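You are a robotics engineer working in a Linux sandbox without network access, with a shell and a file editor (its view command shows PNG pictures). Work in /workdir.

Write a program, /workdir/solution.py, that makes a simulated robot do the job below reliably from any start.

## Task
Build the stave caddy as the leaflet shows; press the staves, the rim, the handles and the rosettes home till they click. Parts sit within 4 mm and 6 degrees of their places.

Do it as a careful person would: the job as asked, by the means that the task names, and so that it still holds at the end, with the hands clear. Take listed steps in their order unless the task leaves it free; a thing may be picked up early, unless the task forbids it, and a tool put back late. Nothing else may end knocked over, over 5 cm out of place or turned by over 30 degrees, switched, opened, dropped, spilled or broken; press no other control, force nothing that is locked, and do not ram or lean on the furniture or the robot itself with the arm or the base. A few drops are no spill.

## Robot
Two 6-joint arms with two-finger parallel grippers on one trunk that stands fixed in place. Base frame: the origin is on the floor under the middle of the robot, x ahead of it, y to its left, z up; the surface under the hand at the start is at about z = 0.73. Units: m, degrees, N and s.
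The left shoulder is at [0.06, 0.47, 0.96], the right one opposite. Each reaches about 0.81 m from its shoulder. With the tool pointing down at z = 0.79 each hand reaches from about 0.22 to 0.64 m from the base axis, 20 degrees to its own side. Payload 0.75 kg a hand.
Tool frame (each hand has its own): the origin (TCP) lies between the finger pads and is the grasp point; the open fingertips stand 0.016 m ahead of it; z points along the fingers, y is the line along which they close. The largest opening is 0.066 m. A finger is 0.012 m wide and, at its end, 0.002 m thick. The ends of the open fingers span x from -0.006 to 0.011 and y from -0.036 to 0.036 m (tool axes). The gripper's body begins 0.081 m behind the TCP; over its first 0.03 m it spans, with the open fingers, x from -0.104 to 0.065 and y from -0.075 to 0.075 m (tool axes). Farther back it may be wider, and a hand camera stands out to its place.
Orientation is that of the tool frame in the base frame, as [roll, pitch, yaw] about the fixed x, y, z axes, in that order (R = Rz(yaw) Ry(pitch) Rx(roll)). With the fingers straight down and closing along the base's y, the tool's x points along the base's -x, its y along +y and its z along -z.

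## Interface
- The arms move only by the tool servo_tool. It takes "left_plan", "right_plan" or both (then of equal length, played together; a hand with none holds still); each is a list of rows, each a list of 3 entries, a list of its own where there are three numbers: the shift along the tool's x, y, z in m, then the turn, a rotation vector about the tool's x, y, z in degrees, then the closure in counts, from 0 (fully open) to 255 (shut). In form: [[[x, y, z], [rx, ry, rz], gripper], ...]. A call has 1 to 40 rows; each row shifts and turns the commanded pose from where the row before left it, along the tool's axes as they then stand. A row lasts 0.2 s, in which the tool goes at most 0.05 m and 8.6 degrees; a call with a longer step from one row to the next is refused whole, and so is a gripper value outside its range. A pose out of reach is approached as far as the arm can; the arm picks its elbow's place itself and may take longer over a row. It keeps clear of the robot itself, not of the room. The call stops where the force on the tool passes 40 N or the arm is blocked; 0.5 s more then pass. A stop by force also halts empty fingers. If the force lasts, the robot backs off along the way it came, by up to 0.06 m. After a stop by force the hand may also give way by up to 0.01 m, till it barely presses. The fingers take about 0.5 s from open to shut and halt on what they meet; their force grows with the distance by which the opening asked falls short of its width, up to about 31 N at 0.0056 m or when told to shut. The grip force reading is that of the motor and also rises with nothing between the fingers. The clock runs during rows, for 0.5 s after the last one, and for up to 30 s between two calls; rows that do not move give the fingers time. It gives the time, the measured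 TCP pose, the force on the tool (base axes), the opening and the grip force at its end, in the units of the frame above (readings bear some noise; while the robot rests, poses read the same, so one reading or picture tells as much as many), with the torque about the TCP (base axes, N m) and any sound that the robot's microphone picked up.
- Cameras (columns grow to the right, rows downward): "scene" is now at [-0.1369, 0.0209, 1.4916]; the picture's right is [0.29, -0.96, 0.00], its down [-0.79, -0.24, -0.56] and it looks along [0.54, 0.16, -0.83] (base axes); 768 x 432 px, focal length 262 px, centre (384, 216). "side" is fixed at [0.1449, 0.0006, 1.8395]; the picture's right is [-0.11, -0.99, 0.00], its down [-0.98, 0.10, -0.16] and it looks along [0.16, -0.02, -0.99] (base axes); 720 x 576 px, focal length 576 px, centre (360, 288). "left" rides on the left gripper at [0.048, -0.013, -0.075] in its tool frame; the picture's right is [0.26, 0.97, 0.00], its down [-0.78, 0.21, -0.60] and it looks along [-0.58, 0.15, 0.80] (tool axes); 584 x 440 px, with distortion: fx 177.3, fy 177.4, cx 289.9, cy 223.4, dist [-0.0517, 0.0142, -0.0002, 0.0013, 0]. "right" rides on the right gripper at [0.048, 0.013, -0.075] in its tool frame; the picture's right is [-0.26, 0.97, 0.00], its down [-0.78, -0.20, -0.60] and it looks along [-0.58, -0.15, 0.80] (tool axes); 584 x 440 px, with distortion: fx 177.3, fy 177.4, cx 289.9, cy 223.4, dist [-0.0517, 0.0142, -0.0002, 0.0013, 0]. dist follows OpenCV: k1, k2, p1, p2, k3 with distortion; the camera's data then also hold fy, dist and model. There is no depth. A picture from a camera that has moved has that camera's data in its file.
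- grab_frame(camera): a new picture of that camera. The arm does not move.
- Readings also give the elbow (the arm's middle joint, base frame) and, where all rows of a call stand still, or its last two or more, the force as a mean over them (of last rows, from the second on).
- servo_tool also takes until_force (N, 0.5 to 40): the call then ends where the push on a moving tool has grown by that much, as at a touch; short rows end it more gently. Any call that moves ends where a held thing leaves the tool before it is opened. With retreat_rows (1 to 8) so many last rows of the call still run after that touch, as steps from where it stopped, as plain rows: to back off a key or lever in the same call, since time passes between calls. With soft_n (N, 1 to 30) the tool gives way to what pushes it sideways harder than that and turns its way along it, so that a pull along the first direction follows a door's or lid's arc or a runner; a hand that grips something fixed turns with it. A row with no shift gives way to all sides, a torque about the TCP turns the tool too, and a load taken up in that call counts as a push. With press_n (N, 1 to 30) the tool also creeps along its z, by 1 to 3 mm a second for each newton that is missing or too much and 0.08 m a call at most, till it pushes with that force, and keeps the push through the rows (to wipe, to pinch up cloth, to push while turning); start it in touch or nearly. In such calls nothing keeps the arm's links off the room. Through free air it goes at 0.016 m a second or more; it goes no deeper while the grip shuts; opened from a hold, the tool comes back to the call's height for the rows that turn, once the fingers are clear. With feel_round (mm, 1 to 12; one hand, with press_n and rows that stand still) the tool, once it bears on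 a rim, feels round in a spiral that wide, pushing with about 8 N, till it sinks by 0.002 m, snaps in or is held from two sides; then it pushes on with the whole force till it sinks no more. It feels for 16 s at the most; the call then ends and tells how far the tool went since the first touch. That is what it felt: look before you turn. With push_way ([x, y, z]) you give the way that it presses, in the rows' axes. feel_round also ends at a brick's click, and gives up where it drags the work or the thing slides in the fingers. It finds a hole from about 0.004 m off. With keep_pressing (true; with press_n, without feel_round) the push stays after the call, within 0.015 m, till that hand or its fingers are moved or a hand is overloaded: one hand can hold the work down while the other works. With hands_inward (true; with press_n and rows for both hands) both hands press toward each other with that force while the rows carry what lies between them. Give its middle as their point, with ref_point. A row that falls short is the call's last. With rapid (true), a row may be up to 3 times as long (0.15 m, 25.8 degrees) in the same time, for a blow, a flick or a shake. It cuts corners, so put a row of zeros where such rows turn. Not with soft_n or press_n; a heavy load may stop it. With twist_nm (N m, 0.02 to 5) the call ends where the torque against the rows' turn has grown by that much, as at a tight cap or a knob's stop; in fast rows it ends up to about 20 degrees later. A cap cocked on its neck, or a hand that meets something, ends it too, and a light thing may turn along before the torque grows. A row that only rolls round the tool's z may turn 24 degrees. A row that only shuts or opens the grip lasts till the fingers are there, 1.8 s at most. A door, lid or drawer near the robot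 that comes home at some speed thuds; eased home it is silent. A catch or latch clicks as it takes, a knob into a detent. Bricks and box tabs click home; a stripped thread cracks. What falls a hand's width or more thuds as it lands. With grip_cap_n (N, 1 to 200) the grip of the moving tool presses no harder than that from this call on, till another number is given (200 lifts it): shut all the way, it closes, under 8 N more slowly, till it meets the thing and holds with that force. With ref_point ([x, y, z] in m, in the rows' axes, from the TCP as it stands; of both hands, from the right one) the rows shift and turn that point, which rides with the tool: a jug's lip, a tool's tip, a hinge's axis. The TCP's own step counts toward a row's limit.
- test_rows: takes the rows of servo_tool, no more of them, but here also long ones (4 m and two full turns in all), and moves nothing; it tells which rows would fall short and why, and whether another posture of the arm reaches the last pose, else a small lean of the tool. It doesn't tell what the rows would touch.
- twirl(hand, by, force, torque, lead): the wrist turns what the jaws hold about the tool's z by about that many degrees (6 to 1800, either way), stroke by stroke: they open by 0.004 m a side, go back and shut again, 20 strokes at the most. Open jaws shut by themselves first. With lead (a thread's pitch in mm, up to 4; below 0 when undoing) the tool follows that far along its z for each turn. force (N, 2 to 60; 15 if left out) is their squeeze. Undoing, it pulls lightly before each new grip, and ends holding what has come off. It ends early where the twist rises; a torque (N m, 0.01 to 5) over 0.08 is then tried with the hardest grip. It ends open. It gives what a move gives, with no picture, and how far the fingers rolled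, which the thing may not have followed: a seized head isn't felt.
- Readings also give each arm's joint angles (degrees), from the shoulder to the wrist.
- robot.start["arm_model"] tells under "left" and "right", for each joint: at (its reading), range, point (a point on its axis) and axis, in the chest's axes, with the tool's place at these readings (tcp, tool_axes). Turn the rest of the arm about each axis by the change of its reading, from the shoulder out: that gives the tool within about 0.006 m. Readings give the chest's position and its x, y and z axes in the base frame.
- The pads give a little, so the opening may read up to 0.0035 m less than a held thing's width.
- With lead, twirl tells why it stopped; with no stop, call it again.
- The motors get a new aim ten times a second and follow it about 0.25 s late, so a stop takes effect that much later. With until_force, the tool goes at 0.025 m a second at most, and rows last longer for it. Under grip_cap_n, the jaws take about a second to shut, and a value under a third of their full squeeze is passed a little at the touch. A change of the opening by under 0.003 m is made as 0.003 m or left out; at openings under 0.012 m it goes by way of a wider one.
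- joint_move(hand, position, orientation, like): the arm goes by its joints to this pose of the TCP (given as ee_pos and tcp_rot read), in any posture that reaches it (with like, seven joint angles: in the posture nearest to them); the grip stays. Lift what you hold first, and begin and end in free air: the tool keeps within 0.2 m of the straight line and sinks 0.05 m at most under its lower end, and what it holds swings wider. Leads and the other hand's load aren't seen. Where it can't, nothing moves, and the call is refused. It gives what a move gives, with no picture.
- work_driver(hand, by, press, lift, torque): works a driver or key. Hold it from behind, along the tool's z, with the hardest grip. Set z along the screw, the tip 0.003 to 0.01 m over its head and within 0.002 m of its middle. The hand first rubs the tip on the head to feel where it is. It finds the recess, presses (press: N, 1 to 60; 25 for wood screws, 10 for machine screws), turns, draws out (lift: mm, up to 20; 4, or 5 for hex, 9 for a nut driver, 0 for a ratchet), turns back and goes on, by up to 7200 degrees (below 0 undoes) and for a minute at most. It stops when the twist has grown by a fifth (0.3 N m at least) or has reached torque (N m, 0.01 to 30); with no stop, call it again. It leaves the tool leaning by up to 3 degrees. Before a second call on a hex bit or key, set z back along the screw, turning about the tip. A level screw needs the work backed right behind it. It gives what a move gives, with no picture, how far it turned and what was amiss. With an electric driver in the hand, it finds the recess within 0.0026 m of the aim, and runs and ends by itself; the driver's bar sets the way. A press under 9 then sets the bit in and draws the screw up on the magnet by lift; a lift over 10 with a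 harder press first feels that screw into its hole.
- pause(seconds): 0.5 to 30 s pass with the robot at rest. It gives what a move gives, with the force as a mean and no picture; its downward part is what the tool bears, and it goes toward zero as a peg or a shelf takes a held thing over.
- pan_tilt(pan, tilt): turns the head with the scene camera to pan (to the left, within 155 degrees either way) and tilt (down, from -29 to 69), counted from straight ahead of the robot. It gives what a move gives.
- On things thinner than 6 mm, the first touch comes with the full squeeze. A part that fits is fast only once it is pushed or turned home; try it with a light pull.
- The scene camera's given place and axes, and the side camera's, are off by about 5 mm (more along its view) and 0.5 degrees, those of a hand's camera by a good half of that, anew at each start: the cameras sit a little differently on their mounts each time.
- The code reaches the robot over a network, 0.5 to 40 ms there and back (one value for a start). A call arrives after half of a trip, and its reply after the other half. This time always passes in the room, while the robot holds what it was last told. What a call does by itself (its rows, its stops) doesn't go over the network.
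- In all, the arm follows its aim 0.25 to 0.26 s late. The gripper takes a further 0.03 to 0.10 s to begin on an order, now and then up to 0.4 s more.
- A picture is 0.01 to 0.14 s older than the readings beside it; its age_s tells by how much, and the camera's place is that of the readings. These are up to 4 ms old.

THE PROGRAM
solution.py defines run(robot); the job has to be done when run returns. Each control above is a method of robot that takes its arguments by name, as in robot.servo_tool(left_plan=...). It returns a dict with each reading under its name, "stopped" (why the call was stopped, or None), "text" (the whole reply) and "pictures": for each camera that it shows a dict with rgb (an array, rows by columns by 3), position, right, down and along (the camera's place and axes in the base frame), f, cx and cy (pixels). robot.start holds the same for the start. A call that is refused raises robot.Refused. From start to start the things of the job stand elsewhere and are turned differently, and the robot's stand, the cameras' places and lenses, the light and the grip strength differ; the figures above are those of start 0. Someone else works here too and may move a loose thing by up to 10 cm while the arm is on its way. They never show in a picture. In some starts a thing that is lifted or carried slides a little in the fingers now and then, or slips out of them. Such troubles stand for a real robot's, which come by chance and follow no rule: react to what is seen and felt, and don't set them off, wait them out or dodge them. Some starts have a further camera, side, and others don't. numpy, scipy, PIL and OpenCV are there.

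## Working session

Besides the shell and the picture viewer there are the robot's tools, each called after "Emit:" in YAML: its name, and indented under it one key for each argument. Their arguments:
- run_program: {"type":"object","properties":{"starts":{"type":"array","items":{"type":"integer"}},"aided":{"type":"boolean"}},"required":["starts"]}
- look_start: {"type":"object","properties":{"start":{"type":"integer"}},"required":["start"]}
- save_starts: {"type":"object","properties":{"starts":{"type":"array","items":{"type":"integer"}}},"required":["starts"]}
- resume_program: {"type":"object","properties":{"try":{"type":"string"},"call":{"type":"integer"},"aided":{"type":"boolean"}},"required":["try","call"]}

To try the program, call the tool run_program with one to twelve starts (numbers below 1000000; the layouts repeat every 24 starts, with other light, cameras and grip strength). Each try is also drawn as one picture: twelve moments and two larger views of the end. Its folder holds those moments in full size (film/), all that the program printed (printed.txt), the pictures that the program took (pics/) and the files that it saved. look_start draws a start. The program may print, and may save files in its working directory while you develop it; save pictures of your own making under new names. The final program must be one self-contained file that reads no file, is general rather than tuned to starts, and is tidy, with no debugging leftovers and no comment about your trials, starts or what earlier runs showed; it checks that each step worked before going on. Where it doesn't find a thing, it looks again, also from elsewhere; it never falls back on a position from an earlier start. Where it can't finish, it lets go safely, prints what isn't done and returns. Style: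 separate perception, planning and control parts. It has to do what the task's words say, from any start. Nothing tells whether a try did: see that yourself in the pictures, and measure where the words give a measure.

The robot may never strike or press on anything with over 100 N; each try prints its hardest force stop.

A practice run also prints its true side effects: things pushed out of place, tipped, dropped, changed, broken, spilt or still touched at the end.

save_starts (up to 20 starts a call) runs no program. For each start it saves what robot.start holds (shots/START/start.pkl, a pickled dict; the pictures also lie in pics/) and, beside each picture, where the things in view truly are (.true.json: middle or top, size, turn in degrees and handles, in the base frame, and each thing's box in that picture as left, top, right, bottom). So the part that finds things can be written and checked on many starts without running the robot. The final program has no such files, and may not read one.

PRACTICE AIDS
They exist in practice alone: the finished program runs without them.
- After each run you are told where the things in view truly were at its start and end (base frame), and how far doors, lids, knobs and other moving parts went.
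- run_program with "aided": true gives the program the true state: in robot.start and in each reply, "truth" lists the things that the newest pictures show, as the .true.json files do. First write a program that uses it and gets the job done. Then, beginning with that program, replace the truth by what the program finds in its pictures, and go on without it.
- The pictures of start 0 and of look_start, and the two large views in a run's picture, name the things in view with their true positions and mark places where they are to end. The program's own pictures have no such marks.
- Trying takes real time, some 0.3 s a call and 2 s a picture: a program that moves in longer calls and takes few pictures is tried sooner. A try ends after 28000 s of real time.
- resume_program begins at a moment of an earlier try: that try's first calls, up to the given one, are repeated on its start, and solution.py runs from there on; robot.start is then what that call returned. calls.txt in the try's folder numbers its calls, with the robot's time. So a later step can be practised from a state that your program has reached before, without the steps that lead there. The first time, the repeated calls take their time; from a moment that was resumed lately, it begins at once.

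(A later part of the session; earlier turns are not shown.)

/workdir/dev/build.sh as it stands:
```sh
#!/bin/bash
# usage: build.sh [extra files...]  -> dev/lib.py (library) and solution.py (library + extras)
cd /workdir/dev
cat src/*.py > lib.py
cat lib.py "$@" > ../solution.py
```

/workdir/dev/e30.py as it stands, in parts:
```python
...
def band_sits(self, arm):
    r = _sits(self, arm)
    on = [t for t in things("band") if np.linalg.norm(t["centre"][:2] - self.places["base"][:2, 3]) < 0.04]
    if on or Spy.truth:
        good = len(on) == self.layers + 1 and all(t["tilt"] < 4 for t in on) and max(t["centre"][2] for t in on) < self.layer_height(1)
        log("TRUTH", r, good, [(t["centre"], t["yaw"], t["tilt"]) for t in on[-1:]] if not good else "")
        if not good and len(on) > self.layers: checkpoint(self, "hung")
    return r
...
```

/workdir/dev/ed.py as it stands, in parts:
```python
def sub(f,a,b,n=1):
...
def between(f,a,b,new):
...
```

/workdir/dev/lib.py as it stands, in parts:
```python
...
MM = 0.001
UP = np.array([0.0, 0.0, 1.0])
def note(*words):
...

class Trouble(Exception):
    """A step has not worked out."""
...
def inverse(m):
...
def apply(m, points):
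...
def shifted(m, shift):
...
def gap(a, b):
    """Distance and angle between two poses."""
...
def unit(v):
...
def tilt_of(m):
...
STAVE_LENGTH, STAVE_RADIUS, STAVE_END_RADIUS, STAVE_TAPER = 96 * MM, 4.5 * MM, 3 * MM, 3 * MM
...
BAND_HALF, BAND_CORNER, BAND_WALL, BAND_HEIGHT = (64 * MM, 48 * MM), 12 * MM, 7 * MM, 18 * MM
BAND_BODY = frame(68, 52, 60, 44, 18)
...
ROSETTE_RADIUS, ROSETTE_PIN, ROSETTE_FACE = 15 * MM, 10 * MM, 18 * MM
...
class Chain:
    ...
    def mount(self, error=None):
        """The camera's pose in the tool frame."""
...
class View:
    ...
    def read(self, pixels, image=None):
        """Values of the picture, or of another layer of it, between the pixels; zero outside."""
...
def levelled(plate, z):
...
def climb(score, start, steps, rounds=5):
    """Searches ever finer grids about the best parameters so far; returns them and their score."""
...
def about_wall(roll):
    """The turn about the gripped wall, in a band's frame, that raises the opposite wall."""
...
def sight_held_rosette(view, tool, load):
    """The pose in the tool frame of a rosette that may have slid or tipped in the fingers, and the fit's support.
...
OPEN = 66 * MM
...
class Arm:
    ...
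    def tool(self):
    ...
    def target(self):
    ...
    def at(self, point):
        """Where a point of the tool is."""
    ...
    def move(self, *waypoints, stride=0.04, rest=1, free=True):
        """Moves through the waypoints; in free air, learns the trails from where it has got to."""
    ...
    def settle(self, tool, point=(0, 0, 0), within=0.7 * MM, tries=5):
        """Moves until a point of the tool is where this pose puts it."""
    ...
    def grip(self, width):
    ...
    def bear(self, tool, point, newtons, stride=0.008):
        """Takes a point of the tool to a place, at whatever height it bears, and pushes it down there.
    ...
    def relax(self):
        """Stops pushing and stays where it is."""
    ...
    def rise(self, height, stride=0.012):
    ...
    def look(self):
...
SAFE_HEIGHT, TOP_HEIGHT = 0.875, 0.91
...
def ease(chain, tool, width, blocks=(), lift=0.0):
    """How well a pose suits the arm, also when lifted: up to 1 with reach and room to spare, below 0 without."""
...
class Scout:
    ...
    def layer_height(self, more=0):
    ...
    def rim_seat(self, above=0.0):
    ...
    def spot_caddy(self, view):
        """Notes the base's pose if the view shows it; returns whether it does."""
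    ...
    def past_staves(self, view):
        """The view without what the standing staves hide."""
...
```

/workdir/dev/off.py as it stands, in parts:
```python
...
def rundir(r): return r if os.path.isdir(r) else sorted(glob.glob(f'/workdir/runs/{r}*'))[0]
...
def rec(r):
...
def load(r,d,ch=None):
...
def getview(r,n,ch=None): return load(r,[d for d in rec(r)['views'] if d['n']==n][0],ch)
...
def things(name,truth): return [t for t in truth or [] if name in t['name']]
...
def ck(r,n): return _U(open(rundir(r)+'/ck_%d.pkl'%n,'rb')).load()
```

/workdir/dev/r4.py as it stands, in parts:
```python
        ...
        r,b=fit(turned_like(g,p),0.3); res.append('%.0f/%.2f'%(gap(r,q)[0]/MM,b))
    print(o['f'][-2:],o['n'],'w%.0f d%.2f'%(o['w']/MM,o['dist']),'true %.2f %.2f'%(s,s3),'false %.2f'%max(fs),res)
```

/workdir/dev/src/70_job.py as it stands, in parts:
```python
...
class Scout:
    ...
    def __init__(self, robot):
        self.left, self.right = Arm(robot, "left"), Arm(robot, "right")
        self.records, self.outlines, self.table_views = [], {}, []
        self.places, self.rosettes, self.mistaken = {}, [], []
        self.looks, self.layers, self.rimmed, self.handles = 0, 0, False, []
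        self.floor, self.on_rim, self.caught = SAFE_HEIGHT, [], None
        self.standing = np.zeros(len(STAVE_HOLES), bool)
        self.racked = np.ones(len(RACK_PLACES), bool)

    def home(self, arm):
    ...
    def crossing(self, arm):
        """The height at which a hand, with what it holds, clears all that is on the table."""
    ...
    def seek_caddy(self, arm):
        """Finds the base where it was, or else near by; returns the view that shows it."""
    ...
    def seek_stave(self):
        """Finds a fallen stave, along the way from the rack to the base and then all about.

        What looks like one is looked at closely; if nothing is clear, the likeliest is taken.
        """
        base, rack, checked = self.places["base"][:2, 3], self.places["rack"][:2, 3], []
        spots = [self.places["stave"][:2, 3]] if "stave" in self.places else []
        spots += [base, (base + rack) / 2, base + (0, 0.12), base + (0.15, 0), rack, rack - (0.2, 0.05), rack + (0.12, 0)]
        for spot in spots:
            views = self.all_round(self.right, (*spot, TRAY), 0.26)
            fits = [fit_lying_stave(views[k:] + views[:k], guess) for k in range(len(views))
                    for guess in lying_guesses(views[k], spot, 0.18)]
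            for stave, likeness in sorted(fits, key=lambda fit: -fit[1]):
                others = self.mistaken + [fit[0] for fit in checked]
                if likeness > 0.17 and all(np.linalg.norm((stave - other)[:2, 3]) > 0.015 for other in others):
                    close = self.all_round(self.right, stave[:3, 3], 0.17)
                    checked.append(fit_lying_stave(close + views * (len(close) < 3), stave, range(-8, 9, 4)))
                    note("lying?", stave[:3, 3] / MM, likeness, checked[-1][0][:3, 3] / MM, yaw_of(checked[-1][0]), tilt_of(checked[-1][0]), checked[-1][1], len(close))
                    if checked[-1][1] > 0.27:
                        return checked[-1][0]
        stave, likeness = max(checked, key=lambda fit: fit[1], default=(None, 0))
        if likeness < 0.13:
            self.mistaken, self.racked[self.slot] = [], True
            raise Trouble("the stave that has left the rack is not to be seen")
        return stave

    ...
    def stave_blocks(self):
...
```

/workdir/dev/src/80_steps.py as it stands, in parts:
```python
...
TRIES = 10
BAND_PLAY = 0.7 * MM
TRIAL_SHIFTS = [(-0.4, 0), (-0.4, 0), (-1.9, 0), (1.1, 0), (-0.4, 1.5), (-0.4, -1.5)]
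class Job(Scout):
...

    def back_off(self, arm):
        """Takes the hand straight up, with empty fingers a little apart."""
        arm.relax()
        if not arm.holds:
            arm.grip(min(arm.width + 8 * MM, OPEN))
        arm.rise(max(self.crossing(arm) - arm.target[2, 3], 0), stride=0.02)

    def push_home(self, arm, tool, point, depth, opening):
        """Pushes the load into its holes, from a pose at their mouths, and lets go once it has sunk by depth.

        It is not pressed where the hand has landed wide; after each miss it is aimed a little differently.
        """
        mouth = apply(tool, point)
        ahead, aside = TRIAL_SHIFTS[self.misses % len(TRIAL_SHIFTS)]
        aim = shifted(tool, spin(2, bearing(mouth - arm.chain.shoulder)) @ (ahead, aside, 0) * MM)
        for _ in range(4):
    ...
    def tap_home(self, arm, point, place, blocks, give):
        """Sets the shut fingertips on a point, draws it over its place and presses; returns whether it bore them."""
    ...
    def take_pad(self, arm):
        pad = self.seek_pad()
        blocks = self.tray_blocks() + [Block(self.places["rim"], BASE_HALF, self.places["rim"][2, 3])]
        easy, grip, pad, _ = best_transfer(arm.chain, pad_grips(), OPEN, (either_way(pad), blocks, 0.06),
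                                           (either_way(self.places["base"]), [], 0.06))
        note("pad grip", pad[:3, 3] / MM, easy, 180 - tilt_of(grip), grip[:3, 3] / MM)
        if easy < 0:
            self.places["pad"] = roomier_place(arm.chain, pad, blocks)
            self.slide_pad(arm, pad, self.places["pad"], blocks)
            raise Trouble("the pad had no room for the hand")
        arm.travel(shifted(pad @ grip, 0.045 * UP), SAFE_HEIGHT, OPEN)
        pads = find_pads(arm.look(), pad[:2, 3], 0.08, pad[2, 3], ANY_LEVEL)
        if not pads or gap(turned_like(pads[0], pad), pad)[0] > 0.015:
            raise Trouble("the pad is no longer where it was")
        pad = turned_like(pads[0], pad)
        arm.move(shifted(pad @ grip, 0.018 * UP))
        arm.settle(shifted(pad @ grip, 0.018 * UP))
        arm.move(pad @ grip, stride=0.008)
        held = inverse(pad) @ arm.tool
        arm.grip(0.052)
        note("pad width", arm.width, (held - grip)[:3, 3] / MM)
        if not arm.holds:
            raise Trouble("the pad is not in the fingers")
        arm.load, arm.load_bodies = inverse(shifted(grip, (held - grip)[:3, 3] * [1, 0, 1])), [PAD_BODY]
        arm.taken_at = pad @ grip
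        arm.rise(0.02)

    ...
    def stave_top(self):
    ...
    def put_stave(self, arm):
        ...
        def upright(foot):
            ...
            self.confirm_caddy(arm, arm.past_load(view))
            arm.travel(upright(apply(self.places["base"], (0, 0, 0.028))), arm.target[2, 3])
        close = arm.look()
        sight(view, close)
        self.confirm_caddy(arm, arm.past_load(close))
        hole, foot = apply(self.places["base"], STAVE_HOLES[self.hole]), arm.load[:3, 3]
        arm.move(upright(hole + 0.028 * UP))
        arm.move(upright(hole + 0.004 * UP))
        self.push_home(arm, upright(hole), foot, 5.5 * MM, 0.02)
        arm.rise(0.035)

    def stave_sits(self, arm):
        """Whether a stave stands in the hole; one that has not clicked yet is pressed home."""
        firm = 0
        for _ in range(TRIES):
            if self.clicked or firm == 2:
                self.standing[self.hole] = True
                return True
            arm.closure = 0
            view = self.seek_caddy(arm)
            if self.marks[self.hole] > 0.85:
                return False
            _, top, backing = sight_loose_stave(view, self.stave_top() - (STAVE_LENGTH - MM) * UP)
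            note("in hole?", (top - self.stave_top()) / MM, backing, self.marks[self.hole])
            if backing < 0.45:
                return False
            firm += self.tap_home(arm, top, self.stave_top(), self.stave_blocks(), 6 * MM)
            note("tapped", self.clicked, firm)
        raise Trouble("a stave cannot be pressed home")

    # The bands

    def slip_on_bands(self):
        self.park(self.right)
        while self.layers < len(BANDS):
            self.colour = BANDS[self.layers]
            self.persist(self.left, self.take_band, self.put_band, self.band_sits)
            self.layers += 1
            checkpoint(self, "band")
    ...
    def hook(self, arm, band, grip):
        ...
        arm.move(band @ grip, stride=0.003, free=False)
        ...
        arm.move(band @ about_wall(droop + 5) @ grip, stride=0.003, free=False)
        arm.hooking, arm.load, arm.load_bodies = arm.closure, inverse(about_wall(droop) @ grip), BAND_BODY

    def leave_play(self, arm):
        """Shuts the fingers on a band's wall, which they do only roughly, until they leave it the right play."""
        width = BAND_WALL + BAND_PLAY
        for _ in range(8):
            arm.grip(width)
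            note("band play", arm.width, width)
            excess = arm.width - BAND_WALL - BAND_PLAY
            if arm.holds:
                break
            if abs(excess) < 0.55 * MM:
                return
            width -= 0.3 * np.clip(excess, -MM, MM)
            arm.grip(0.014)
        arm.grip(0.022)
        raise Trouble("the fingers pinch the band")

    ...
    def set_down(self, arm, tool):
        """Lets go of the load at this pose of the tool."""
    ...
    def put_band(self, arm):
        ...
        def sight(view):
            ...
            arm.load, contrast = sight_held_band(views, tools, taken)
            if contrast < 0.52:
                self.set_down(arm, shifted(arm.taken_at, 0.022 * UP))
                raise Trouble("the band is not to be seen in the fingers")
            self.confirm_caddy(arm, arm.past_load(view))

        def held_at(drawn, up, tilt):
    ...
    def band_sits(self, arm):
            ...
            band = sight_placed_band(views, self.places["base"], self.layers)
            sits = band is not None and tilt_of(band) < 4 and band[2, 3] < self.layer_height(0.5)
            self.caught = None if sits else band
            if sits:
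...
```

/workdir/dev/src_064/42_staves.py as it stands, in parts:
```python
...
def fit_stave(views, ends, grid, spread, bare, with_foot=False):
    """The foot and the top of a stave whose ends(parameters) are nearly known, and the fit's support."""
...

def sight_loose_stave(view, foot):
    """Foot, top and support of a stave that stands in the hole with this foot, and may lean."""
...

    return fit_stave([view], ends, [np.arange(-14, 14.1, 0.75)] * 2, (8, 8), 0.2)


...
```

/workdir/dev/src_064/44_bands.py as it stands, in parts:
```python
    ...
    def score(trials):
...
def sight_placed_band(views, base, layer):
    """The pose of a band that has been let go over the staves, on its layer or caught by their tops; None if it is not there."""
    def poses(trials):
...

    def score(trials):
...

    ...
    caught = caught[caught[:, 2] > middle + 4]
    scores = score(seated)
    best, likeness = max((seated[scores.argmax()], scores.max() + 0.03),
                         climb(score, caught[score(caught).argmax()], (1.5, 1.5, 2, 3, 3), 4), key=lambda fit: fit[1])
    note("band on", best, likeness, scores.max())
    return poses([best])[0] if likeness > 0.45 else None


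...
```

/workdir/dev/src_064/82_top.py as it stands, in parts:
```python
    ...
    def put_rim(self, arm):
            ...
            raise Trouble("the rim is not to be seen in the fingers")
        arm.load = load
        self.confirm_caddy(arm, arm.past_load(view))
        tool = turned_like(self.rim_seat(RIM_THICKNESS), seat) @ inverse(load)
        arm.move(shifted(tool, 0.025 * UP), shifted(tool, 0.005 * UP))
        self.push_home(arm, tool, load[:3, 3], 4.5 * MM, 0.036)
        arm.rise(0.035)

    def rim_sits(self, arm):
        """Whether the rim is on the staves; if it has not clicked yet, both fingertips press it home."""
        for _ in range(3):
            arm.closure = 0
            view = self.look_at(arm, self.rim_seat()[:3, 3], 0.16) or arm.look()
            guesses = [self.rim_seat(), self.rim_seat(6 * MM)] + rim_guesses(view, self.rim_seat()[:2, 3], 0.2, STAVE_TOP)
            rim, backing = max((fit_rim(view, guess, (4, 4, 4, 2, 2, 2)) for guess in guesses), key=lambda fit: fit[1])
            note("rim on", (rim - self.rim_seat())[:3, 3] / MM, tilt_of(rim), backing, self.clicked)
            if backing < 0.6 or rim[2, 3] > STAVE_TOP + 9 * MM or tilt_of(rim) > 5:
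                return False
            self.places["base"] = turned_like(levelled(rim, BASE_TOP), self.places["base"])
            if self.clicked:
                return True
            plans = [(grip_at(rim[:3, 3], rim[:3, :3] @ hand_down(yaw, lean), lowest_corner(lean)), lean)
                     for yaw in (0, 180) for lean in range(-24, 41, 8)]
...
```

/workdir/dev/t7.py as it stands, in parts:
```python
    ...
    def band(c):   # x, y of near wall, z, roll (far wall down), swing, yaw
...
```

View /workdir/v/a.png

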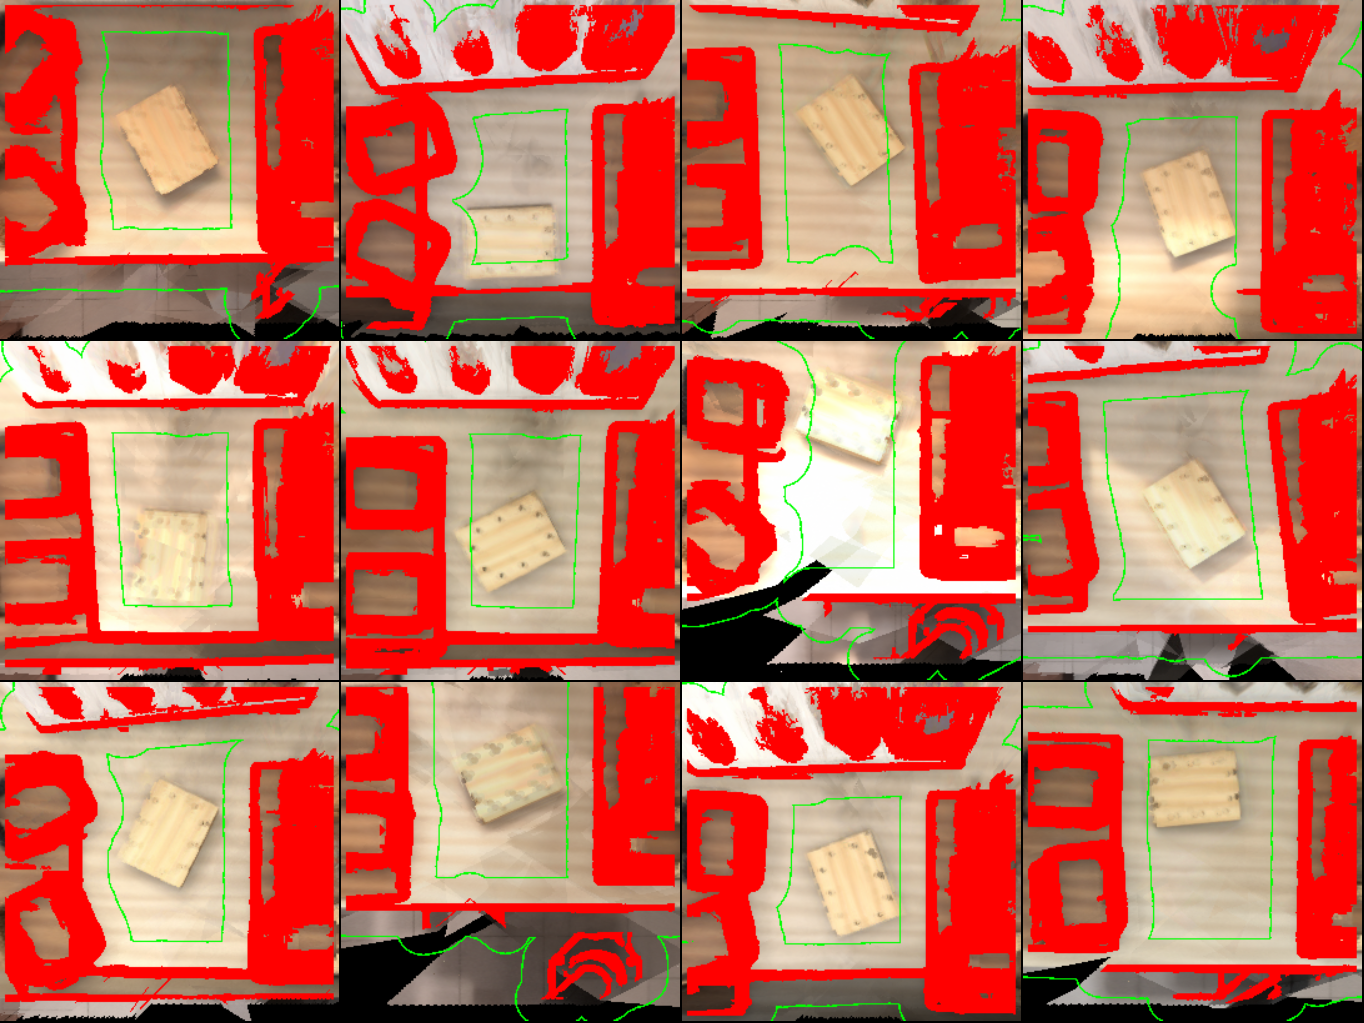

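```bash
cd /workdir/dev; grep -n "in hole?" /workdir/runs/0[67]*/log.txt | cut -c14-140 | head -60; grep -c "held rosette" /workdir/runs/071*/log.txt | tr '\n' ' '
```

```text
/060_start44/log.txt:71:[251] in hole? [-1.51 -5.2   0.85] 0.535 0.643
/061_start0/log.txt:44:[303] in hole? [9.77 6.53 0.28] 0.5 0.682
/061_start0/log.txt:48:[314] in hole? [9.43 1.43 0.53] 0.399 0.636
/061_start0/log.txt:58:[419] in hole? [10.64  2.    0.39] 0.356 0.697
/061_start0/log.txt:71:[534] in hole? [8.18 6.85 0.41] 0.669 0.708
/061_start0/log.txt:75:[543] in hole? [13.17  3.47  0.03] 0.3 0.698
/061_start0/log.txt:87:[650] in hole? [10.1   1.09  0.46] 0.363 0.633
/061_start0/log.txt:100:[759] in hole? [9.18 7.53 0.26] 0.717 0.625
/061_start0/log.txt:104:[767] in hole? [12.57  3.62  0.1 ] 0.462 0.65
/061_start0/log.txt:108:[780] in hole? [10.91  1.25  0.37] 0.363 0.66
/061_start0/log.txt:135:[1026] in hole? [12.45  3.55  0.12] 0.525 0.69
/061_start0/log.txt:139:[1039] in hole? [10.99  1.45  0.36] 0.364 0.689
/061_start0/log.txt:151:[1146] in hole? [9.56 6.59 0.29] 0.58 0.675
/061_start0/log.txt:155:[1157] in hole? [10.6   2.59  0.38] 0.467 0.708
/061_start0/log.txt:159:[1170] in hole? [11.3   0.84  0.33] 0.41 0.686
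/063_start45/log.txt:57:[182] in hole? [ 0.37 -0.02  1.  ] 0.609 0.736
/063_start47/log.txt:59:[195] in hole? [0.32 0.98 0.99] 0.769 0.627
/063_start51/log.txt:26:[126] in hole? [ 0.46 -0.62  1.  ] 0.931 0.764
/063_start51/log.txt:62:[206] in hole? [ 0.44 -0.33  1.  ] 0.793 0.526
/063_start51/log.txt:77:[250] in hole? [-0.31  0.18  1.  ] 0.909 0.551
/063_start52/log.txt:28:[131] in hole? [ 0.59 -0.09  1.  ] 0.909 0.762
/063_start54/log.txt:26:[131] in hole? [-0.02 -0.07  1.  ] 0.946 0.579
/063_start54/log.txt:67:[224] in hole? [-0.26 -0.29  1.  ] 0.975 0.83
/063_start58/log.txt:66:[201] in hole? [-0.23 -0.46  1.  ] 0.84 0.727
/063_start58/log.txt:81:[242] in hole? [0.09 0.4  1.  ] 0.934 0.504
/063_start62/log.txt:37:[142] in hole? [0.46 0.37 1.  ] 0.741 0.58
/064_start48/log.txt:103:[269] in hole? [ 0.83 -0.43  1.  ] 0.821 0.6
/064_start50/log.txt:84:[213] in hole? [ 0.13 -0.08  1.  ] 0.689 0.679
/064_start50/log.txt:144:[322] in hole? [-0.19  0.64  1.  ] 0.929 0.598
/064_start53/log.txt:40:[215] in hole? [-0.15  0.29  1.  ] 0.865 0.727
/064_start53/log.txt:58:[257] in hole? [-0.15  0.03  1.  ] 0.897 0.688
/064_start53/log.txt:132:[394] in hole? [ 0.08 -0.58  1.  ] 0.904 0.687
/064_start53/log.txt:150:[433] in hole? [ 0.28 -1.34  0.99] 0.685 0.692
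/064_start55/log.txt:56:[172] in hole? [0.08 1.22 0.99] 0.909 0.736
/064_start55/log.txt:102:[265] in hole? [-0.44 -0.04  1.  ] 1.0 0.667
/064_start56/log.txt:28:[122] in hole? [0.2  0.05 1.  ] 0.909 0.595
/064_start56/log.txt:60:[181] in hole? [ 0.21 -0.24  1.  ] 0.909 0.814
/064_start56/log.txt:78:[223] in hole? [0.25 0.29 1.  ] 0.955 0.595
/064_start56/log.txt:110:[292] in hole? [0.67 0.18 1.  ] 0.798 0.629
/064_start56/log.txt:158:[389] in hole? [ 0.15 -0.23  1.  ] 1.0 0.47
/064_start57/log.txt:56:[169] in hole? [0.66 0.29 1.  ] 0.912 0.701
/064_start57/log.txt:88:[240] in hole? [ 0.45 -0.37  1.  ] 0.912 0.609
/064_start60/log.txt:92:[235] in hole? [-0.42 -0.2   1.  ] 0.813 0.536
/064_start60/log.txt:110:[276] in hole? [ 0.32 -0.94  0.99] 0.698 0.526
/064_start61/log.txt:137:[324] in hole? [-0.31  0.43  1.  ] 0.786 0.482
/064_start61/log.txt:169:[388] in hole? [0.06 0.44 1.  ] 0.957 0.577
/064_start63/log.txt:28:[130] in hole? [-0.28  0.02  1.  ] 0.859 0.751
/064_start63/log.txt:60:[199] in hole? [0.09 0.8  1.  ] 0.818 0.649
/064_start63/log.txt:157:[384] in hole? [0.09 0.54 1.  ] 0.992 0.622
/064_start64/log.txt:28:[129] in hole? [ 0.17 -0.28  1.  ] 0.906 0.657
/064_start64/log.txt:145:[354] in hole? [0.38 0.11 1.  ] 0.997 0.719
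/064_start65/log.txt:56:[190] in hole? [0.22 0.14 1.  ] 0.926 0.733
/064_start65/log.txt:102:[280] in hole? [-0.36  0.25  1.  ] 0.937 0.568
/064_start65/log.txt:148:[372] in hole? [-0.11  0.04  1.  ] 0.91 0.435
/071_start66/log.txt:30:[131] in hole? [0.65 0.37 1.  ] 0.955 0.667
/071_start66/log.txt:63:[201] in hole? [0.56 0.76 1.  ] 0.955 0.605
/071_start66/log.txt:123:[321] in hole? [0.42 0.16 1.  ] 0.943 0.625
/071_start67/log.txt:44:[150] in hole? [-0.18  0.34  1.  ] 0.915 0.656
/071_start67/log.txt:62:[194] in hole? [0.15 0.61 1.  ] 0.951 0.794
/071_start67/log.txt:80:[233] in hole? [-0.19 -0.04  1.  ] 0.927 0.668
/workdir/runs/071_start66/log.txt:3 /workdir/runs/071_start67/log.txt:2 /workdir/runs/071_start68/log.txt:2 /workdir/runs/071_start69/log.txt:6 /workdir/runs/071_start70/log.txt:0 /workdir/runs/071_start71/log.txt:2 /workdir/runs/071_start73/log.txt:4 /workdir/runs/071_start75/log.txt:0 /workdir/runs/071_start76/log.txt:0 /workdir/runs/071_start78/log.txt:2 /workdir/runs/071_start82/log.txt:2 /workdir/runs/071_start83/log.txt:0 
```

```bash
cd /workdir/dev; for r in 071_start69 071_start73 071_start66 071_start67; do echo == $r; awk '/checkpoint handle/{c++} c>=2' /workdir/runs/$r/log.txt | grep -E "held rosette|land|try|press|STUCK|TROUBLE|rosette on" | cut -c1-170 | head -34; done
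```

```text
== 071_start69
[593] held rosette [  1.49  -0.21  -2.34  -1.22  -1.47 -31.89  -0.03] 0.872 0.03
[597] land [0.89 0.47 7.13] [-0.48  0.75 -1.88]
[601] press 3 [ 6.  -0.5  0.7 -4.6  5.1] [13.  -0.   0.9 -9.7 13.3] 1
[602] try -0.4 0 [0.89 0.47 7.13] [-0.48  0.75 -1.88] [-0.45  0.61 -9.26] [ 0.8  1.8 -1. ]
[606] rosette on [[-0.12 -0.77  0.02]] True
[621] held rosette [-0.26  0.23 -2.02 -4.08 -0.6  -9.14  0.03] 0.846 0.03
[625] land [ 0.33 -0.36  5.33] [0.78 0.02 2.22]
[627] press 2 [ 6.   0.6 -0.4  2.2  7.3] [ 9.5  0.4 -0.5  2.2 11.2] 0
[628] try -0.4 0 [ 0.33 -0.36  5.33] [0.78 0.02 2.22] [ 0.1  -1.12  2.33] [-1.3 -1.6  0.3]
[630] TROUBLE it has missed its hole
[636] held rosette [ 0.16  0.07 -0.23  0.49  2.82  0.23  0.08] 0.756 0.03
[639] land [0.71 0.35 3.9 ] [0.76 0.89 2.1 ]
[640] press 1 [ 6.   0.7  1.   2.1 10.6] [ 6.   0.7  1.   2.1 10.6] 0
[641] try -0.4 0 [0.71 0.35 3.9 ] [0.76 0.89 2.1 ] [-0.04  0.06  2.51] [-0.9 -0.4  0. ]
[643] TROUBLE it has missed its hole
[649] held rosette [-0.28 -0.21 -1.08  2.44 -0.54  0.21  0.18] 0.821 0.03
[651] land [-0.18  0.52  4.66] [-0.38  1.15  0.15]
[653] press 2 [ 6.  -0.6  0.8 -0.6  7.1] [ 9.5 -0.7  0.5 -2.5 10.8] 0
[654] try -1.9 0 [-0.18  0.52  4.66] [-0.38  1.15  0.15] [-1.88 -0.77 -2.44] [-0.1 -0.4 -1.3]
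[656] TROUBLE it has missed its hole
[662] TROUBLE the base is no longer where it was
[668] held rosette [ 0.21  0.07 -0.17 -0.02  0.98 -0.31  0.05] 0.833 0.03
[670] land [-0.01 -0.58  4.76] [ 0.75 -0.08  2.95]
[671] press 1 [ 6.   0.8 -0.1  2.9 11.1] [ 6.   0.8 -0.1  2.9 11.1] 0
[672] try 1.1 0 [-0.01 -0.58  4.76] [ 0.75 -0.08  2.95] [1.83 1.27 3.14] [-0.1  0.4 -0.6]
[674] TROUBLE it has missed its hole
[680] held rosette [-0.16  0.03  0.67  0.17 -1.15  0.41  0.12] 0.859 0.03
[684] land [0.64 0.7  5.14] [0.39 0.05 0.04]
[688] press 4 [ 6.  -0.  -0.4 -0.8  7.5] [16.5  0.5 -0.2 -4.1 19. ] 0
[689] try -0.4 1.5 [0.64 0.7  5.14] [0.39 0.05 0.04] [-1.52 -0.15 -3.84] [-0.8 -0.7  1.9]
[693] rosette on [[ 0.32 -0.27  0.02]] False
[702] press 5 [ 6.  -0.2  0.   1.6 11.3] [20.  -0.8  0.  -2.5 18.1] 1
[706] rosette on [[0.02 0.36 0.02]] True
== 071_start73
[922] held rosette [  0.03   0.01  -2.46  -1.44   1.81 -31.39  -0.13] 0.769 0.029
[926] land [ 0.77 -1.05  2.97] [ 1.41 -0.32  2.57]
[929] land [-0.89 -0.29  4.45] [-0.98  0.74 -0.04]
[931] press 2 [ 6.  -0.9  0.5 -1.2  6.5] [ 9.5 -0.9  0.7 -2.5 10.4] 0
[932] try -0.4 0 [-0.89 -0.29  4.45] [-0.98  0.74 -0.04] [-1.66 -0.78 -2.55] [ 0.1 -0.7  1.5]
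[934] STUCK
[939] rosette on [[ 1.36 -0.25  0.04]] False
[948] press 5 [ 6.   0.1 -0.5  3.1  8.7] [20.   0.5 -0.8 -1.7 17.5] 1
[952] rosette on [[0.37 0.42 0.02]] True
[966] held rosette [ 0.66  0.14 -1.84 -0.14  3.91 -8.98 -0.44] 0.744 0.03
[968] land [-0.22  0.29  4.18] [0.17 1.51 4.25]
[972] land [ 0.73 -0.34  4.28] [1.57 2.1  4.16]
[975] land [-0.63  0.07  3.94] [-0.34  1.81  3.63]
[978] land [-0.45 -0.    3.78] [-0.12  1.16  0.89]
[980] press 2 [ 6.  -0.5  0.2 -1.3  7.6] [ 9.5 -0.5  0.2 -1.7 12.6] 0
[981] try -0.4 0 [-0.45 -0.    3.78] [-0.12  1.16  0.89] [-0.16  0.18 -1.5 ] [ 1.   2.1 -2.8]
[983] TROUBLE it has missed its hole
[1009] TROUBLE the base is no longer where it was
[1015] held rosette [-1.7  -0.1   1.98  7.54  1.91  9.67 -0.38] 0.674 0.03
[1019] land [0.24 0.22 4.85] [0.39 1.   3.09]
[1021] press 2 [6.  0.3 0.6 3.  9. ] [ 9.5  0.4  0.4  3.  11.9] 0
[1022] try -0.4 0 [0.24 0.22 4.85] [0.39 1.   3.09] [1.61 0.66 3.05] [0.8 4.  0. ]
[1024] TROUBLE it has missed its hole
[1030] held rosette [ 0.19 -0.04 -0.02 -0.92  3.03  0.18 -0.53] 0.766 0.03
[1034] land [ 1.29 -0.42  5.48] [ 1.   -0.72  0.43]
[1036] press 2 [ 6.   1.  -0.7 -1.7  7.4] [ 9.5  1.2 -0.7 -2.9 12.3] 0
[1037] try -1.9 0 [ 1.29 -0.42  5.48] [ 1.   -0.72  0.43] [ 0.06 -2.84 -2.92] [-1.9 -2.3 -2.4]
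[1039] STUCK
[1044] rosette on [[1.09 0.33 0.02]] False
[1054] press 3 [ 6.  -2.3  0.9  2.7 12. ] [13.  -3.2 -0.4 -1.2 15.3] 1
[1058] rosette on [[-1.68 -0.87  0.02]] True
== 071_start66
[749] held rosette [-0.37  0.18 -0.36 -2.79 -1.92 -4.65  0.11] 0.756 0.028
[752] land [0.25 0.6  5.13] [-0.07 -1.17 -0.01]
[753] press 1 [ 6.  -0.  -1.1 -0.1 12.5] [ 6.  -0.  -1.1 -0.1 12.5] 0
[754] try -0.4 0 [0.25 0.6  5.13] [-0.07 -1.17 -0.01] [-0.06 -1.17 -0.  ] [ 0.5 -0.3  0.2]
[756] TROUBLE it has missed its hole
[762] held rosette [-0.09  0.12 -2.08  0.49 -0.4   0.12  0.12] 0.795 0.03
[766] land [0.31 0.12 4.71] [-0.14  1.33 -0.38]
[770] press 4 [ 6.  -0.   1.3 -2.2  5.6] [16.5 -0.6  0.7 -9.2 16.6] 1
[771] try -0.4 0 [0.31 0.12 4.71] [-0.14  1.33 -0.38] [-0.86  0.75 -9.41] [1.2 2.1 1. ]
[775] rosette on [[-0.25  0.79  0.02]] True
[790] held rosette [ -1.29   0.01  -1.05   0.64  -1.   -27.28   0.01] 0.842 0.03
[794] land [-0.31 -0.7   1.65] [-0.14  0.45 -0.71]
[798] press 4 [ 6.  -0.2 -0.3 -3.2  7. ] [16.5 -0.6 -0.3 -8.5 17.1] 1
[799] try -0.4 0 [-0.31 -0.7   1.65] [-0.14  0.45 -0.71] [-1.05 -0.54 -8.44] [-0.3 -2.6 -1.8]
[803] rosette on [[-0.08 -0.49  0.01]] True
== 071_start67
[710] held rosette [ 0.05 -0.01 -2.16 -2.47  0.96 14.05 -0.06] 0.872 0.03
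[714] land [-0.57  0.49  5.33] [-0.09  0.27 -0.81]
[717] press 3 [ 6.  -0.3  0.2 -4.8  6.8] [13.  -0.4  0.3 -8.9 15.3] 1
[718] try -0.4 0 [-0.57  0.49  5.33] [-0.09  0.27 -0.81] [-1.04 -0.27 -8.52] [-2.  0. -2.]
[722] rosette on [[1.55 0.09 0.01]] True
[738] held rosette [-0.97 -0.19 -0.2  -0.83  0.26 -0.34  0.3 ] 0.808 0.029
[740] land [-0.    0.91  4.68] [ 0.24  1.01 -1.09]
[744] press 4 [ 6.   0.4 -0.1 -3.9  6.7] [16.5  0.4 -0.2 -7.4 17.7] 0
[745] try -0.4 0 [-0.    0.91  4.68] [ 0.24  1.01 -1.09] [ 0.15 -1.02 -6.97] [-0.3 -0.2  0.8]
[749] rosette on [[ 0.16 -0.73  0.01]] False
[758] press 5 [6.  0.2 0.6 1.4 9.1] [20.  -0.9 -0.  -2.3 19.2] 1
[762] rosette on [[-1.47 -0.7   0.01]] True
```

```bash
cd /workdir/dev; cp -r src src_073; cat > /tmp/e.py <<'EOF'
from ed import *
# G
between("80_steps.py","    def back_off(","    def push_home(",'''    def back_off(self, arm):
        """Takes the hand straight up, with empty fingers a little apart; starts anew if it is stopped."""
        for _ in range(3):
            with contextlib.suppress(Trouble):
                arm.relax()
                if not arm.holds:
                    arm.grip(min(arm.width + 8 * MM, OPEN))
                arm.rise(max(self.crossing(arm) - arm.target[2, 3], 0), stride=0.02)
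                return
        raise Trouble("the %s hand does not come clear" % arm.name)

''')
# pad
sub("80_steps.py","        if easy < 0:\n            self.places[\"pad\"] = roomier_place","        if easy < 0 and ease(arm.chain, pad @ grip, OPEN, blocks, 0.06) < 0.2 and self.tries < TRIES / 2:\n            self.places[\"pad\"] = roomier_place")
# A
between("80_steps.py","    def stave_sits(","    # The bands",'''    def stave_sits(self, arm):
        """Whether a stave stands in the hole; if none has clicked, the fingertips feel for it and press it home."""
        offered, self.offered, firm, absent = self.offered, False, 0, 0
        while offered and not self.clicked and firm < 2 and absent < 2:
            arm.closure = 0
            views = [self.seek_caddy(arm) for _ in range(2)]
            _, top, backing = sight_loose_stave(views, self.stave_top() - (STAVE_LENGTH - MM) * UP)
            note("in hole?", (top - self.stave_top()) / MM, backing, self.marks[self.hole])
            if self.tap_home(arm, top if backing > 0.3 else self.stave_top(), self.stave_top(), self.stave_blocks(), 6 * MM):
                firm += 1
            else:
                absent += 0.25 if backing > 0.5 else 1
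            note("tapped", self.clicked, firm, absent)
        self.standing[self.hole] = offered and absent < 2
        return self.standing[self.hole]

''')
sub("80_steps.py","        self.push_home(arm, upright(hole), foot","        self.offered = True\n        self.push_home(arm, upright(hole), foot")
sub("70_job.py","self.floor, self.on_rim, self.caught = SAFE_HEIGHT, [], None","self.floor, self.on_rim, self.caught, self.offered = SAFE_HEIGHT, [], None, False")
sub("42_staves.py","def sight_loose_stave(view, foot):","def sight_loose_stave(views, foot):")
sub("42_staves.py","return fit_stave([view], ends,","return fit_stave(views, ends,")
# B
sub("70_job.py","if likeness < 0.13:","if likeness < 0.2:")
# C
sub("80_steps.py","BAND_PLAY = 0.7 * MM","BAND_PLAY, BAND_PINCH = 0.4 * MM, 0.5 * MM")
sub("80_steps.py","""        arm.hooking, arm.load, arm.load_bodies = arm.closure, inverse(about_wall(droop) @ grip), BAND_BODY
""","""        note("rolled", arm.width)
        if arm.width < BAND_WALL - BAND_PINCH:
            arm.grip(0.022)
            raise Trouble("the fingers pinch the band")
        arm.hooking, arm.load, arm.load_bodies = arm.closure, inverse(about_wall(droop) @ grip), BAND_BODY
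""")
sub("80_steps.py","""            if contrast < 0.52:
                self.set_down(arm, shifted(arm.taken_at, 0.022 * UP))
                raise Trouble("the band is not to be seen in the fingers")
""","""            if contrast < 0.52 or arm.width < BAND_WALL - BAND_PINCH:
                self.set_down(arm, shifted(arm.taken_at, 0.022 * UP))
                raise Trouble("the band does not hang right in the fingers")
""")
EOF
./py /tmp/e.py; ./build.sh; cat q15.py; grep -h "band play" /workdir/runs/0{64,71}*/log.txt | awk '{print $5, $4}' | head -0; ./py - <<'EOF'
from off import *
import re,collections
# asked closure -> resulting width in leave_play
D=collections.defaultdict(list)
for d in sorted(glob.glob('/workdir/runs/0[67][14]_*')):
    if not os.path.exists(d+'/rec.pkl') or d.split('/')[-1][:3] not in('064','071'): continue
    R=pickle.load(open(d+'/rec.pkl','rb')); calls={c[0]:c[3] for c in R['calls']}
    out=[]
    for l in open(d+'/log.txt'):
        if 'band play' in l:
            n=int(l.split(']')[0][1:]); out.append('%.1f/%d'%(calls[n]['left_width']*1000,calls[n]['left_finger_force']))
        elif 'band on' in l or 'TROUBLE' in l: out.append('|')
    print(d[-11:],' '.join(out).lstrip('| ')[:230])
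EOF
```

```text
from off import *
import sys
for d in sorted(glob.glob('/workdir/runs/%s*'%sys.argv[1])):
    L=open(d+'/log.txt').read().split('\n'); n=lambda l:int(l[1:l.index(']')])
    C={c[0]:c for c in pickle.load(open(d+'/rec.pkl','rb'))['calls']}
    for i,l in enumerate(L):
        if 'band reached' in l:
            end=next((x for x in L[i:] if 'TRUTH' in x or 'TROUBLE' in x),None)
            if end is None: continue
            held=[x.split('held band ')[1] for x in L[i:L.index(end)] if 'held band' in x]
            ws=[(round(C[m][3]['left_width']*1000,1)) for m in range(n(l)+1,n(end)) if m in C and 'left_width' in C[m][3]]
            out=[w for k,w in enumerate(ws) if k==0 or abs(w-ws[k-1])>0.15]
            print(d[-7:],n(l),l.split('reached')[1],'ok ' if 'True True' in end else 'BAD',' '.join('%g'%w for w in out if w<13),'|',held[-1:] )
064_start48 7.5/0 | 8.8/0 | | | 7.7/0 | 7.9/0 | 8.6/0 | | | 7.9/0 | | | |
064_start50 8.3/1 | 8.5/1 | | 9.0/1 | | | | | | | | | | | | | | | | | | | | | 7.9/0 | 7.6/1 | 7.9/0 |
064_start53 7.7/0 | 8.0/0 | 8.8/2 | 8.0/0 | |
064_start55 8.1/0 | 8.1/0 | 8.4/1 | | 7.8/0 | 7.5/1 |
064_start56 8.3/0 | | 8.3/0 | | | | | | | | | | | | | | | | | | | | | | | | | | |
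064_start57 8.0/0 | 8.0/1 | 7.6/0 | 7.6/0 | | | 7.8/1 | | | |
064_start59 
064_start60 8.0/0 | 8.0/0 | 8.0/0 | 7.7/0 | | | |
064_start61 7.7/0 | 7.7/0 | 7.9/1 | 7.9/0 |
064_start63 7.9/0 | 8.3/0 | 7.9/0 | 8.3/0 | |
064_start64 7.6/0 | 8.1/0 | 9.2/0 | | | 7.8/0 | 8.1/0 | | | | | |
064_start65 8.5/1 | | 8.5/0 | | | 8.2/0 | | 7.5/0 | | 7.8/1 | 8.8/0 | | | 8.2/1 | 8.5/0 | | | 7.8/1 | | | 8.5/0 |
071_start66 8.5/0 7.5/2 | 7.8/0 | | | 7.8/0 | | | 7.5/1 | 7.8/0 | 8.5/1 7.1/0 7.1/1 8.2/0 | | | 7.1/1 8.5/0 7.1/0 7.1/0 8.5/0 8.5/0 7.1/1 8.5/0 | | | 7.1/0 8.5/0 7.1/0 8.8/0 7.5/0 | |
071_start67 8.1/0 | | | 8.1/0 | | | 7.3/0 | 8.1/0 | 8.1/0 | 7.8/0 |
071_start68 8.3/1 8.3/0 7.1/1 8.3/0 7.1/1 8.3/0 7.0/2 8.1/0 | | | 7.7/0 | 7.7/1 | 7.3/0 | 8.1/0 | | | |
071_start69 7.6/0 | 7.6/0 | 7.8/1 | 7.6/0 | | | | | |
071_start70 8.0/0 | | | 8.0/0 | 8.0/1 | 8.0/0 | 8.4/1 8.4/0 8.0/0 | | | 8.4/1 8.4/0 7.6/0 | | | | | | | | | | | 8.4/3 8.4/5 8.4/5 7.2/19 |
071_start71 8.1/0 | 8.1/0 | 7.2/1 | 9.0/0 8.4/0 7.5/2 | |
071_start73 7.0/0 7.6/0 | | | | 8.7/4 8.4/3 8.7/2 8.7/4 7.0/4 8.1/3 | | | | | | | | 18.5/32 | | | | | | 18.2/33 | | 7.3/0 | 8.1/0 | | | 8.4/0 7.3/1 | | | |
071_start75 
071_start76 
071_start78 8.0/0 | | 7.7/0 | 7.8/0 | 8.0/0 | 8.3/0 7.4/1 |
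071_start82 8.1/0 | | | 7.5/0 | 7.5/2 | | | | 7.7/0 | 7.4/0 | | | | |
071_start83 
```

```bash
cd /workdir/dev; cat > /tmp/e.py <<'EOF'
from ed import *
between("80_steps.py","        width = BAND_WALL + BAND_PLAY\n","        arm.grip(0.022)\n        raise Trouble(\"the fingers pinch the band\")\n\n    def reach_for",'''        width = BAND_WALL + BAND_PLAY
        for attempt in range(9):
            arm.grip(width)
            note("band play", arm.width, width)
            excess = arm.width - BAND_WALL - BAND_PLAY
            if arm.holds:
                break
            if -0.6 * MM < excess < (0.35 + 0.1 * attempt) * MM:
                return
            width = BAND_WALL + BAND_PLAY - np.clip(0.3 * excess, -0.25 * MM, 0.25 * MM)
            arm.grip(0.014)
''')
sub("80_steps.py","BAND_PLAY, BAND_PINCH = 0.4 * MM, 0.5 * MM","BAND_PLAY, BAND_PINCH = 0.5 * MM, 0.5 * MM")
# D
between("44_bands.py","    scores = score(seated)\n","    note(\"band on\"",'''    wedged = np.array(list(itertools.product(range(-4, 5, 2), (-21, -19, -17, 17, 19, 21), middle + np.array([0, 4]), (-5, 0, 5), [0])))
    scores = score(seated)
    askew = [climb(score, trials[score(trials).argmax()], (1.5, 1.5, 2, 3, 3), 4) for trials in (caught, wedged)]
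    best, likeness = max((seated[scores.argmax()], scores.max() + 0.03), *askew, key=lambda fit: fit[1])
''')
sub("44_bands.py","on its layer or caught by their tops; None if it is not there.","on its layer, caught by their tops or wedged between\n    them; None if it is not there.\n    ")
sub("44_bands.py","note(\"band on\", best, likeness, scores.max())","note(\"band on\", best, likeness, scores.max(), [a[1] for a in askew])")
sub("80_steps.py","            sits = band is not None and tilt_of(band) < 4 and band[2, 3] < self.layer_height(0.5)\n","            sits = band is not None and tilt_of(band) < 4 and gap(band, levelled(self.places[\"base\"], self.layer_height()))[0] < 9 * MM\n")
# H
sub("82_top.py","""        arm.load = load
        self.push_home(arm, held_at(0), arm.load[:3, 3], 3 * MM, 0.04)
        arm.rise(0.03)
""","""        arm.load = load
        self.sound_pin(arm, shifted(held_at(0), self.rim_seat()[:3, :3] @ (np.sign(self.hole) * (-8, 7, 0) * MM)))
        self.push_home(arm, held_at(0), arm.load[:3, 3], 3 * MM, 0.04)
        arm.rise(0.03)

    def sound_pin(self, arm, tool):
        \"\"\"Sets the pin on the rim beside its hole; where it bears tells how far the rosette is along the camera's line of sight.\"\"\"
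        pin = arm.load[:3, 3]
        arm.move(shifted(tool, 7 * MM * UP))
        arm.settle(shifted(tool, 6 * MM * UP), pin, within=1.5 * MM, tries=2)
        arm.move(shifted(tool, -4 * MM * UP), stride=0.003, free=False)
        arm.bear(tool, pin, 4)
        lower = np.clip(arm.at(pin)[2] - apply(tool, pin)[2] + 0.3 * MM, -5 * MM, 5 * MM)
        sight = unit(apply(arm.tool @ arm.load, ROSETTE_FACE * UP) - (arm.tool @ arm.chain.mount())[:3, 3])
        shift = sight * lower * -sight[2] / (sight[2] ** 2 + 0.12)
        note("sounded", (arm.at(pin) - apply(tool, pin)) / MM, arm.force, shift / MM)
        arm.relax()
        note("again", (sight_held_rosette(arm.look(), arm.tool, arm.load)[0] - arm.load)[:3, 3] / MM)
        arm.load = shifted(arm.load, np.array([*shift[:2], -lower]) @ arm.tool[:3, :3])
        arm.rise(0.008, stride=0.004)
""")
sub("/workdir/dev/e30.py","all(t[\"tilt\"] < 4 for t in on) and","all(t[\"tilt\"] < 4 and np.linalg.norm(t[\"centre\"][:2] - things(\"base\")[0][\"centre\"][:2]) < 0.004 for t in on) and")
sub("/workdir/dev/e30.py","    if on or Spy.truth:","    if (on or Spy.truth) and things(\"base\"):")
EOF
./py /tmp/e.py; ./build.sh; cat > q19.py <<'EOF'
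from off import *
import sys, lib
# re-run sight_placed_band on logged band checks
for r in sys.argv[1:]:
    d=rundir(r); L=open(d+'/log.txt').read().split('\n'); n=lambda l:int(l[1:l.index(']')])
    cks=sorted(int(f.split('_')[-1][:-4]) for f in glob.glob(d+'/ck_*'))
    layer=0
    for i,l in enumerate(L):
        if 'checkpoint band' in l: layer+=1
        if 'band on' in l:
            t=next(x for x in L[i:] if 'TRUTH' in x or x==L[-1])
            if n(t)!=n(l): continue
            c=[k for k in cks if k>=n(l)]
            if not c: continue
            j=ck(r,c[0]); v=getview(r,n(l),j.left.chain)
            base=j.places['base']; j.layers=layer
            if not j.spot_caddy(v): continue
            v=j.past_staves(v); out=[]
            lib.note=lambda *w: out.append(w)
            b=lib.sight_placed_band([v],j.places['base'],layer); lib.note=lambda *w:None
            w=out[-1]; print(r[-7:],n(l),layer,w[1],'%.2f %.2f'%(w[2],w[3]),np.array(w[4]),t.split('TRUTH')[-1][:12])
EOF
time ./py q19.py 071_start70 071_start73 071_start66 071_start67 071_start68 071_start82
```

```text
start70 488 0 [  6.45   0.    40.9  -40.   -25.07] 0.14 0.00 [0.14 0.08]  False False
start70 516 0 [0. 1. 9. 0. 0.] 0.67 0.64 [0.44 0.19]  True True 
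start70 540 1 [-1.  0. 27.  0.  0.] 0.58 0.55 [0.38 0.37]  True True 
start70 571 2 [-1.  1. 45.  0.  0.] 0.73 0.70 [0.56 0.22]  True True 
start70 601 3 [-6.   11.8  99.69  7.6   0.9 ] 0.06 0.00 [0.06 0.02]  False False
start70 635 3 [  0.   -18.05  63.     0.1    0.  ] 0.76 0.16 [0.6  0.76]  False True 
start70 645 3 [ -0.22 -18.04  63.    -1.93  -0.44] 0.77 0.22 [0.34 0.77]  False True 
start70 698 3 [  0.   -18.17  63.    -1.66   0.  ] 0.76 0.20 [0.44 0.76]  False True 
start70 751 3 [  0.22 -18.55  62.31  -0.46   0.44] 0.78 0.21 [0.54 0.78]  False True 
start73 524 0 [-1.  0.  9.  0.  0.] 0.68 0.65 [0.48 0.21]  True True 
start73 551 1 [ -7.5  -10.5   56.26  28.03 -21.  ] 0.36 0.32 [0.36 0.27]  False False
start73 588 1 [  1.05 -17.5   30.4   -9.07   2.1 ] 0.53 0.41 [0.53 0.53]  False True 
start73 601 1 [  0.73 -18.05  27.6   -2.46   5.5 ] 0.56 0.41 [0.47 0.56]  False True 
start73 654 1 [  0.   -17.95  27.42  -2.54   2.56] 0.53 0.39 [0.49 0.53]  False True 
start73 667 1 [  0.31 -18.5   26.62  -2.     3.63] 0.55 0.39 [0.46 0.55]  False True 
start73 720 1 [  1.25 -18.27  27.69  -3.57   4.47] 0.53 0.39 [0.48 0.53]  False True 
start73 733 1 [ -0.73 -18.5   27.     1.57  -0.57] 0.53 0.42 [0.45 0.53]  True True 
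start73 763 2 [ 1.  0. 45.  0.  0.] 0.73 0.70 [0.57 0.19]  True True 
start73 799 3 [  9.    11.23  68.17  -5.1  -21.  ] 0.24 0.06 [0.24 0.21]  False False
start73 831 3 [ 0.  0. 63.  0.  0.] 0.75 0.72 [0.63 0.39]  True True 
start66 439 0 [0. 1. 7. 0. 0.] 0.65 0.62 [0.49 0.34]  True True 
start66 464 1 [-1.  2. 29.  0.  0.] 0.38 0.35 [0.32 0.28]  False False
start66 492 1 [-1.  2. 29.  0.  0.] 0.36 0.33 [0.32 0.27]  False False
start66 520 1 [ 1.  1. 27.  0.  0.] 0.60 0.57 [0.42 0.31]  True True 
start66 546 2 [ 2.  1. 45.  0.  0.] 0.71 0.68 [0.59 0.33]  True True 
start66 578 3 [-7.5  11.04 79.54 18.46 -2.1 ] 0.18 0.08 [0.18 0.12]  False False
start66 611 3 [-6.73  8.69 77.58 21.5   2.1 ] 0.18 0.08 [0.18 0.12]  False False
start66 645 3 [ 0.  1. 63.  0.  0.] 0.76 0.73 [0.62 0.43]  True True 
start67 459 0 [ -6.    -9.51  44.86 -25.97  21.  ] 0.17 0.00 [0.17 0.05]  False False
start67 484 0 [ -6.45  -8.94  46.61 -25.47  21.  ] 0.16 0.00 [0.16 0.05]  False False
start67 513 0 [ 2. -1.  9.  0.  0.] 0.66 0.63 [0.45 0.19]  True True 
start67 538 1 [-1. -1. 27.  0.  0.] 0.56 0.53 [0.43 0.25]  True True 
start67 566 2 [ 0. -1. 45.  0.  0.] 0.73 0.70 [0.6  0.24]  True True 
start67 594 3 [-1.  0. 63.  0.  0.] 0.75 0.72 [0.57 0.38]  True True 
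start68 449 0 [-10.5  -3.   36.9  43.   23.1] 0.15 0.02 [0.15 0.07]  False False
start68 480 0 [ 0. -1.  7.  0.  0.] 0.67 0.64 [0.51 0.17]  True True 
start68 507 1 [ 0. -1. 27.  0.  0.] 0.59 0.56 [0.45 0.34]  True True 
start68 535 2 [ 0. -1. 45.  0.  0.] 0.71 0.68 [0.56 0.17]  True True 
start68 564 3 [ 1.  0. 61.  0.  0.] 0.77 0.74 [0.69 0.36]  True True 
start82 468 0 [-11.55  -9.    58.43  33.47  -4.  ] 0.19 0.01 [0.19 0.09]  False False
start82 499 0 [ 0. -1.  7.  0.  0.] 0.61 0.58 [0.3  0.19]  True True 
start82 526 1 [ 1.  0. 27.  0.  0.] 0.60 0.57 [0.54 0.27]  True True 
start82 539 2 [10.05 12.67 45.58 45.1  -6.4 ] 0.08 0.00 [0.08 0.01]  False False
start82 568 2 [-2.  0. 45.  0.  0.] 0.67 0.64 [0.56 0.19]  True True 
start82 596 3 [ 0.  0. 63.  0.  0.] 0.76 0.73 [0.68 0.49]  True True 
real	1m19.907s
user	1m13.945s
sys	0m8.002s
```

```bash
cd /workdir/dev; ./build.sh devlog.py e30.py && python -c "import lib" && python -m pyflakes ../solution.py 2>/dev/null | head
```

```text
(no output)
```

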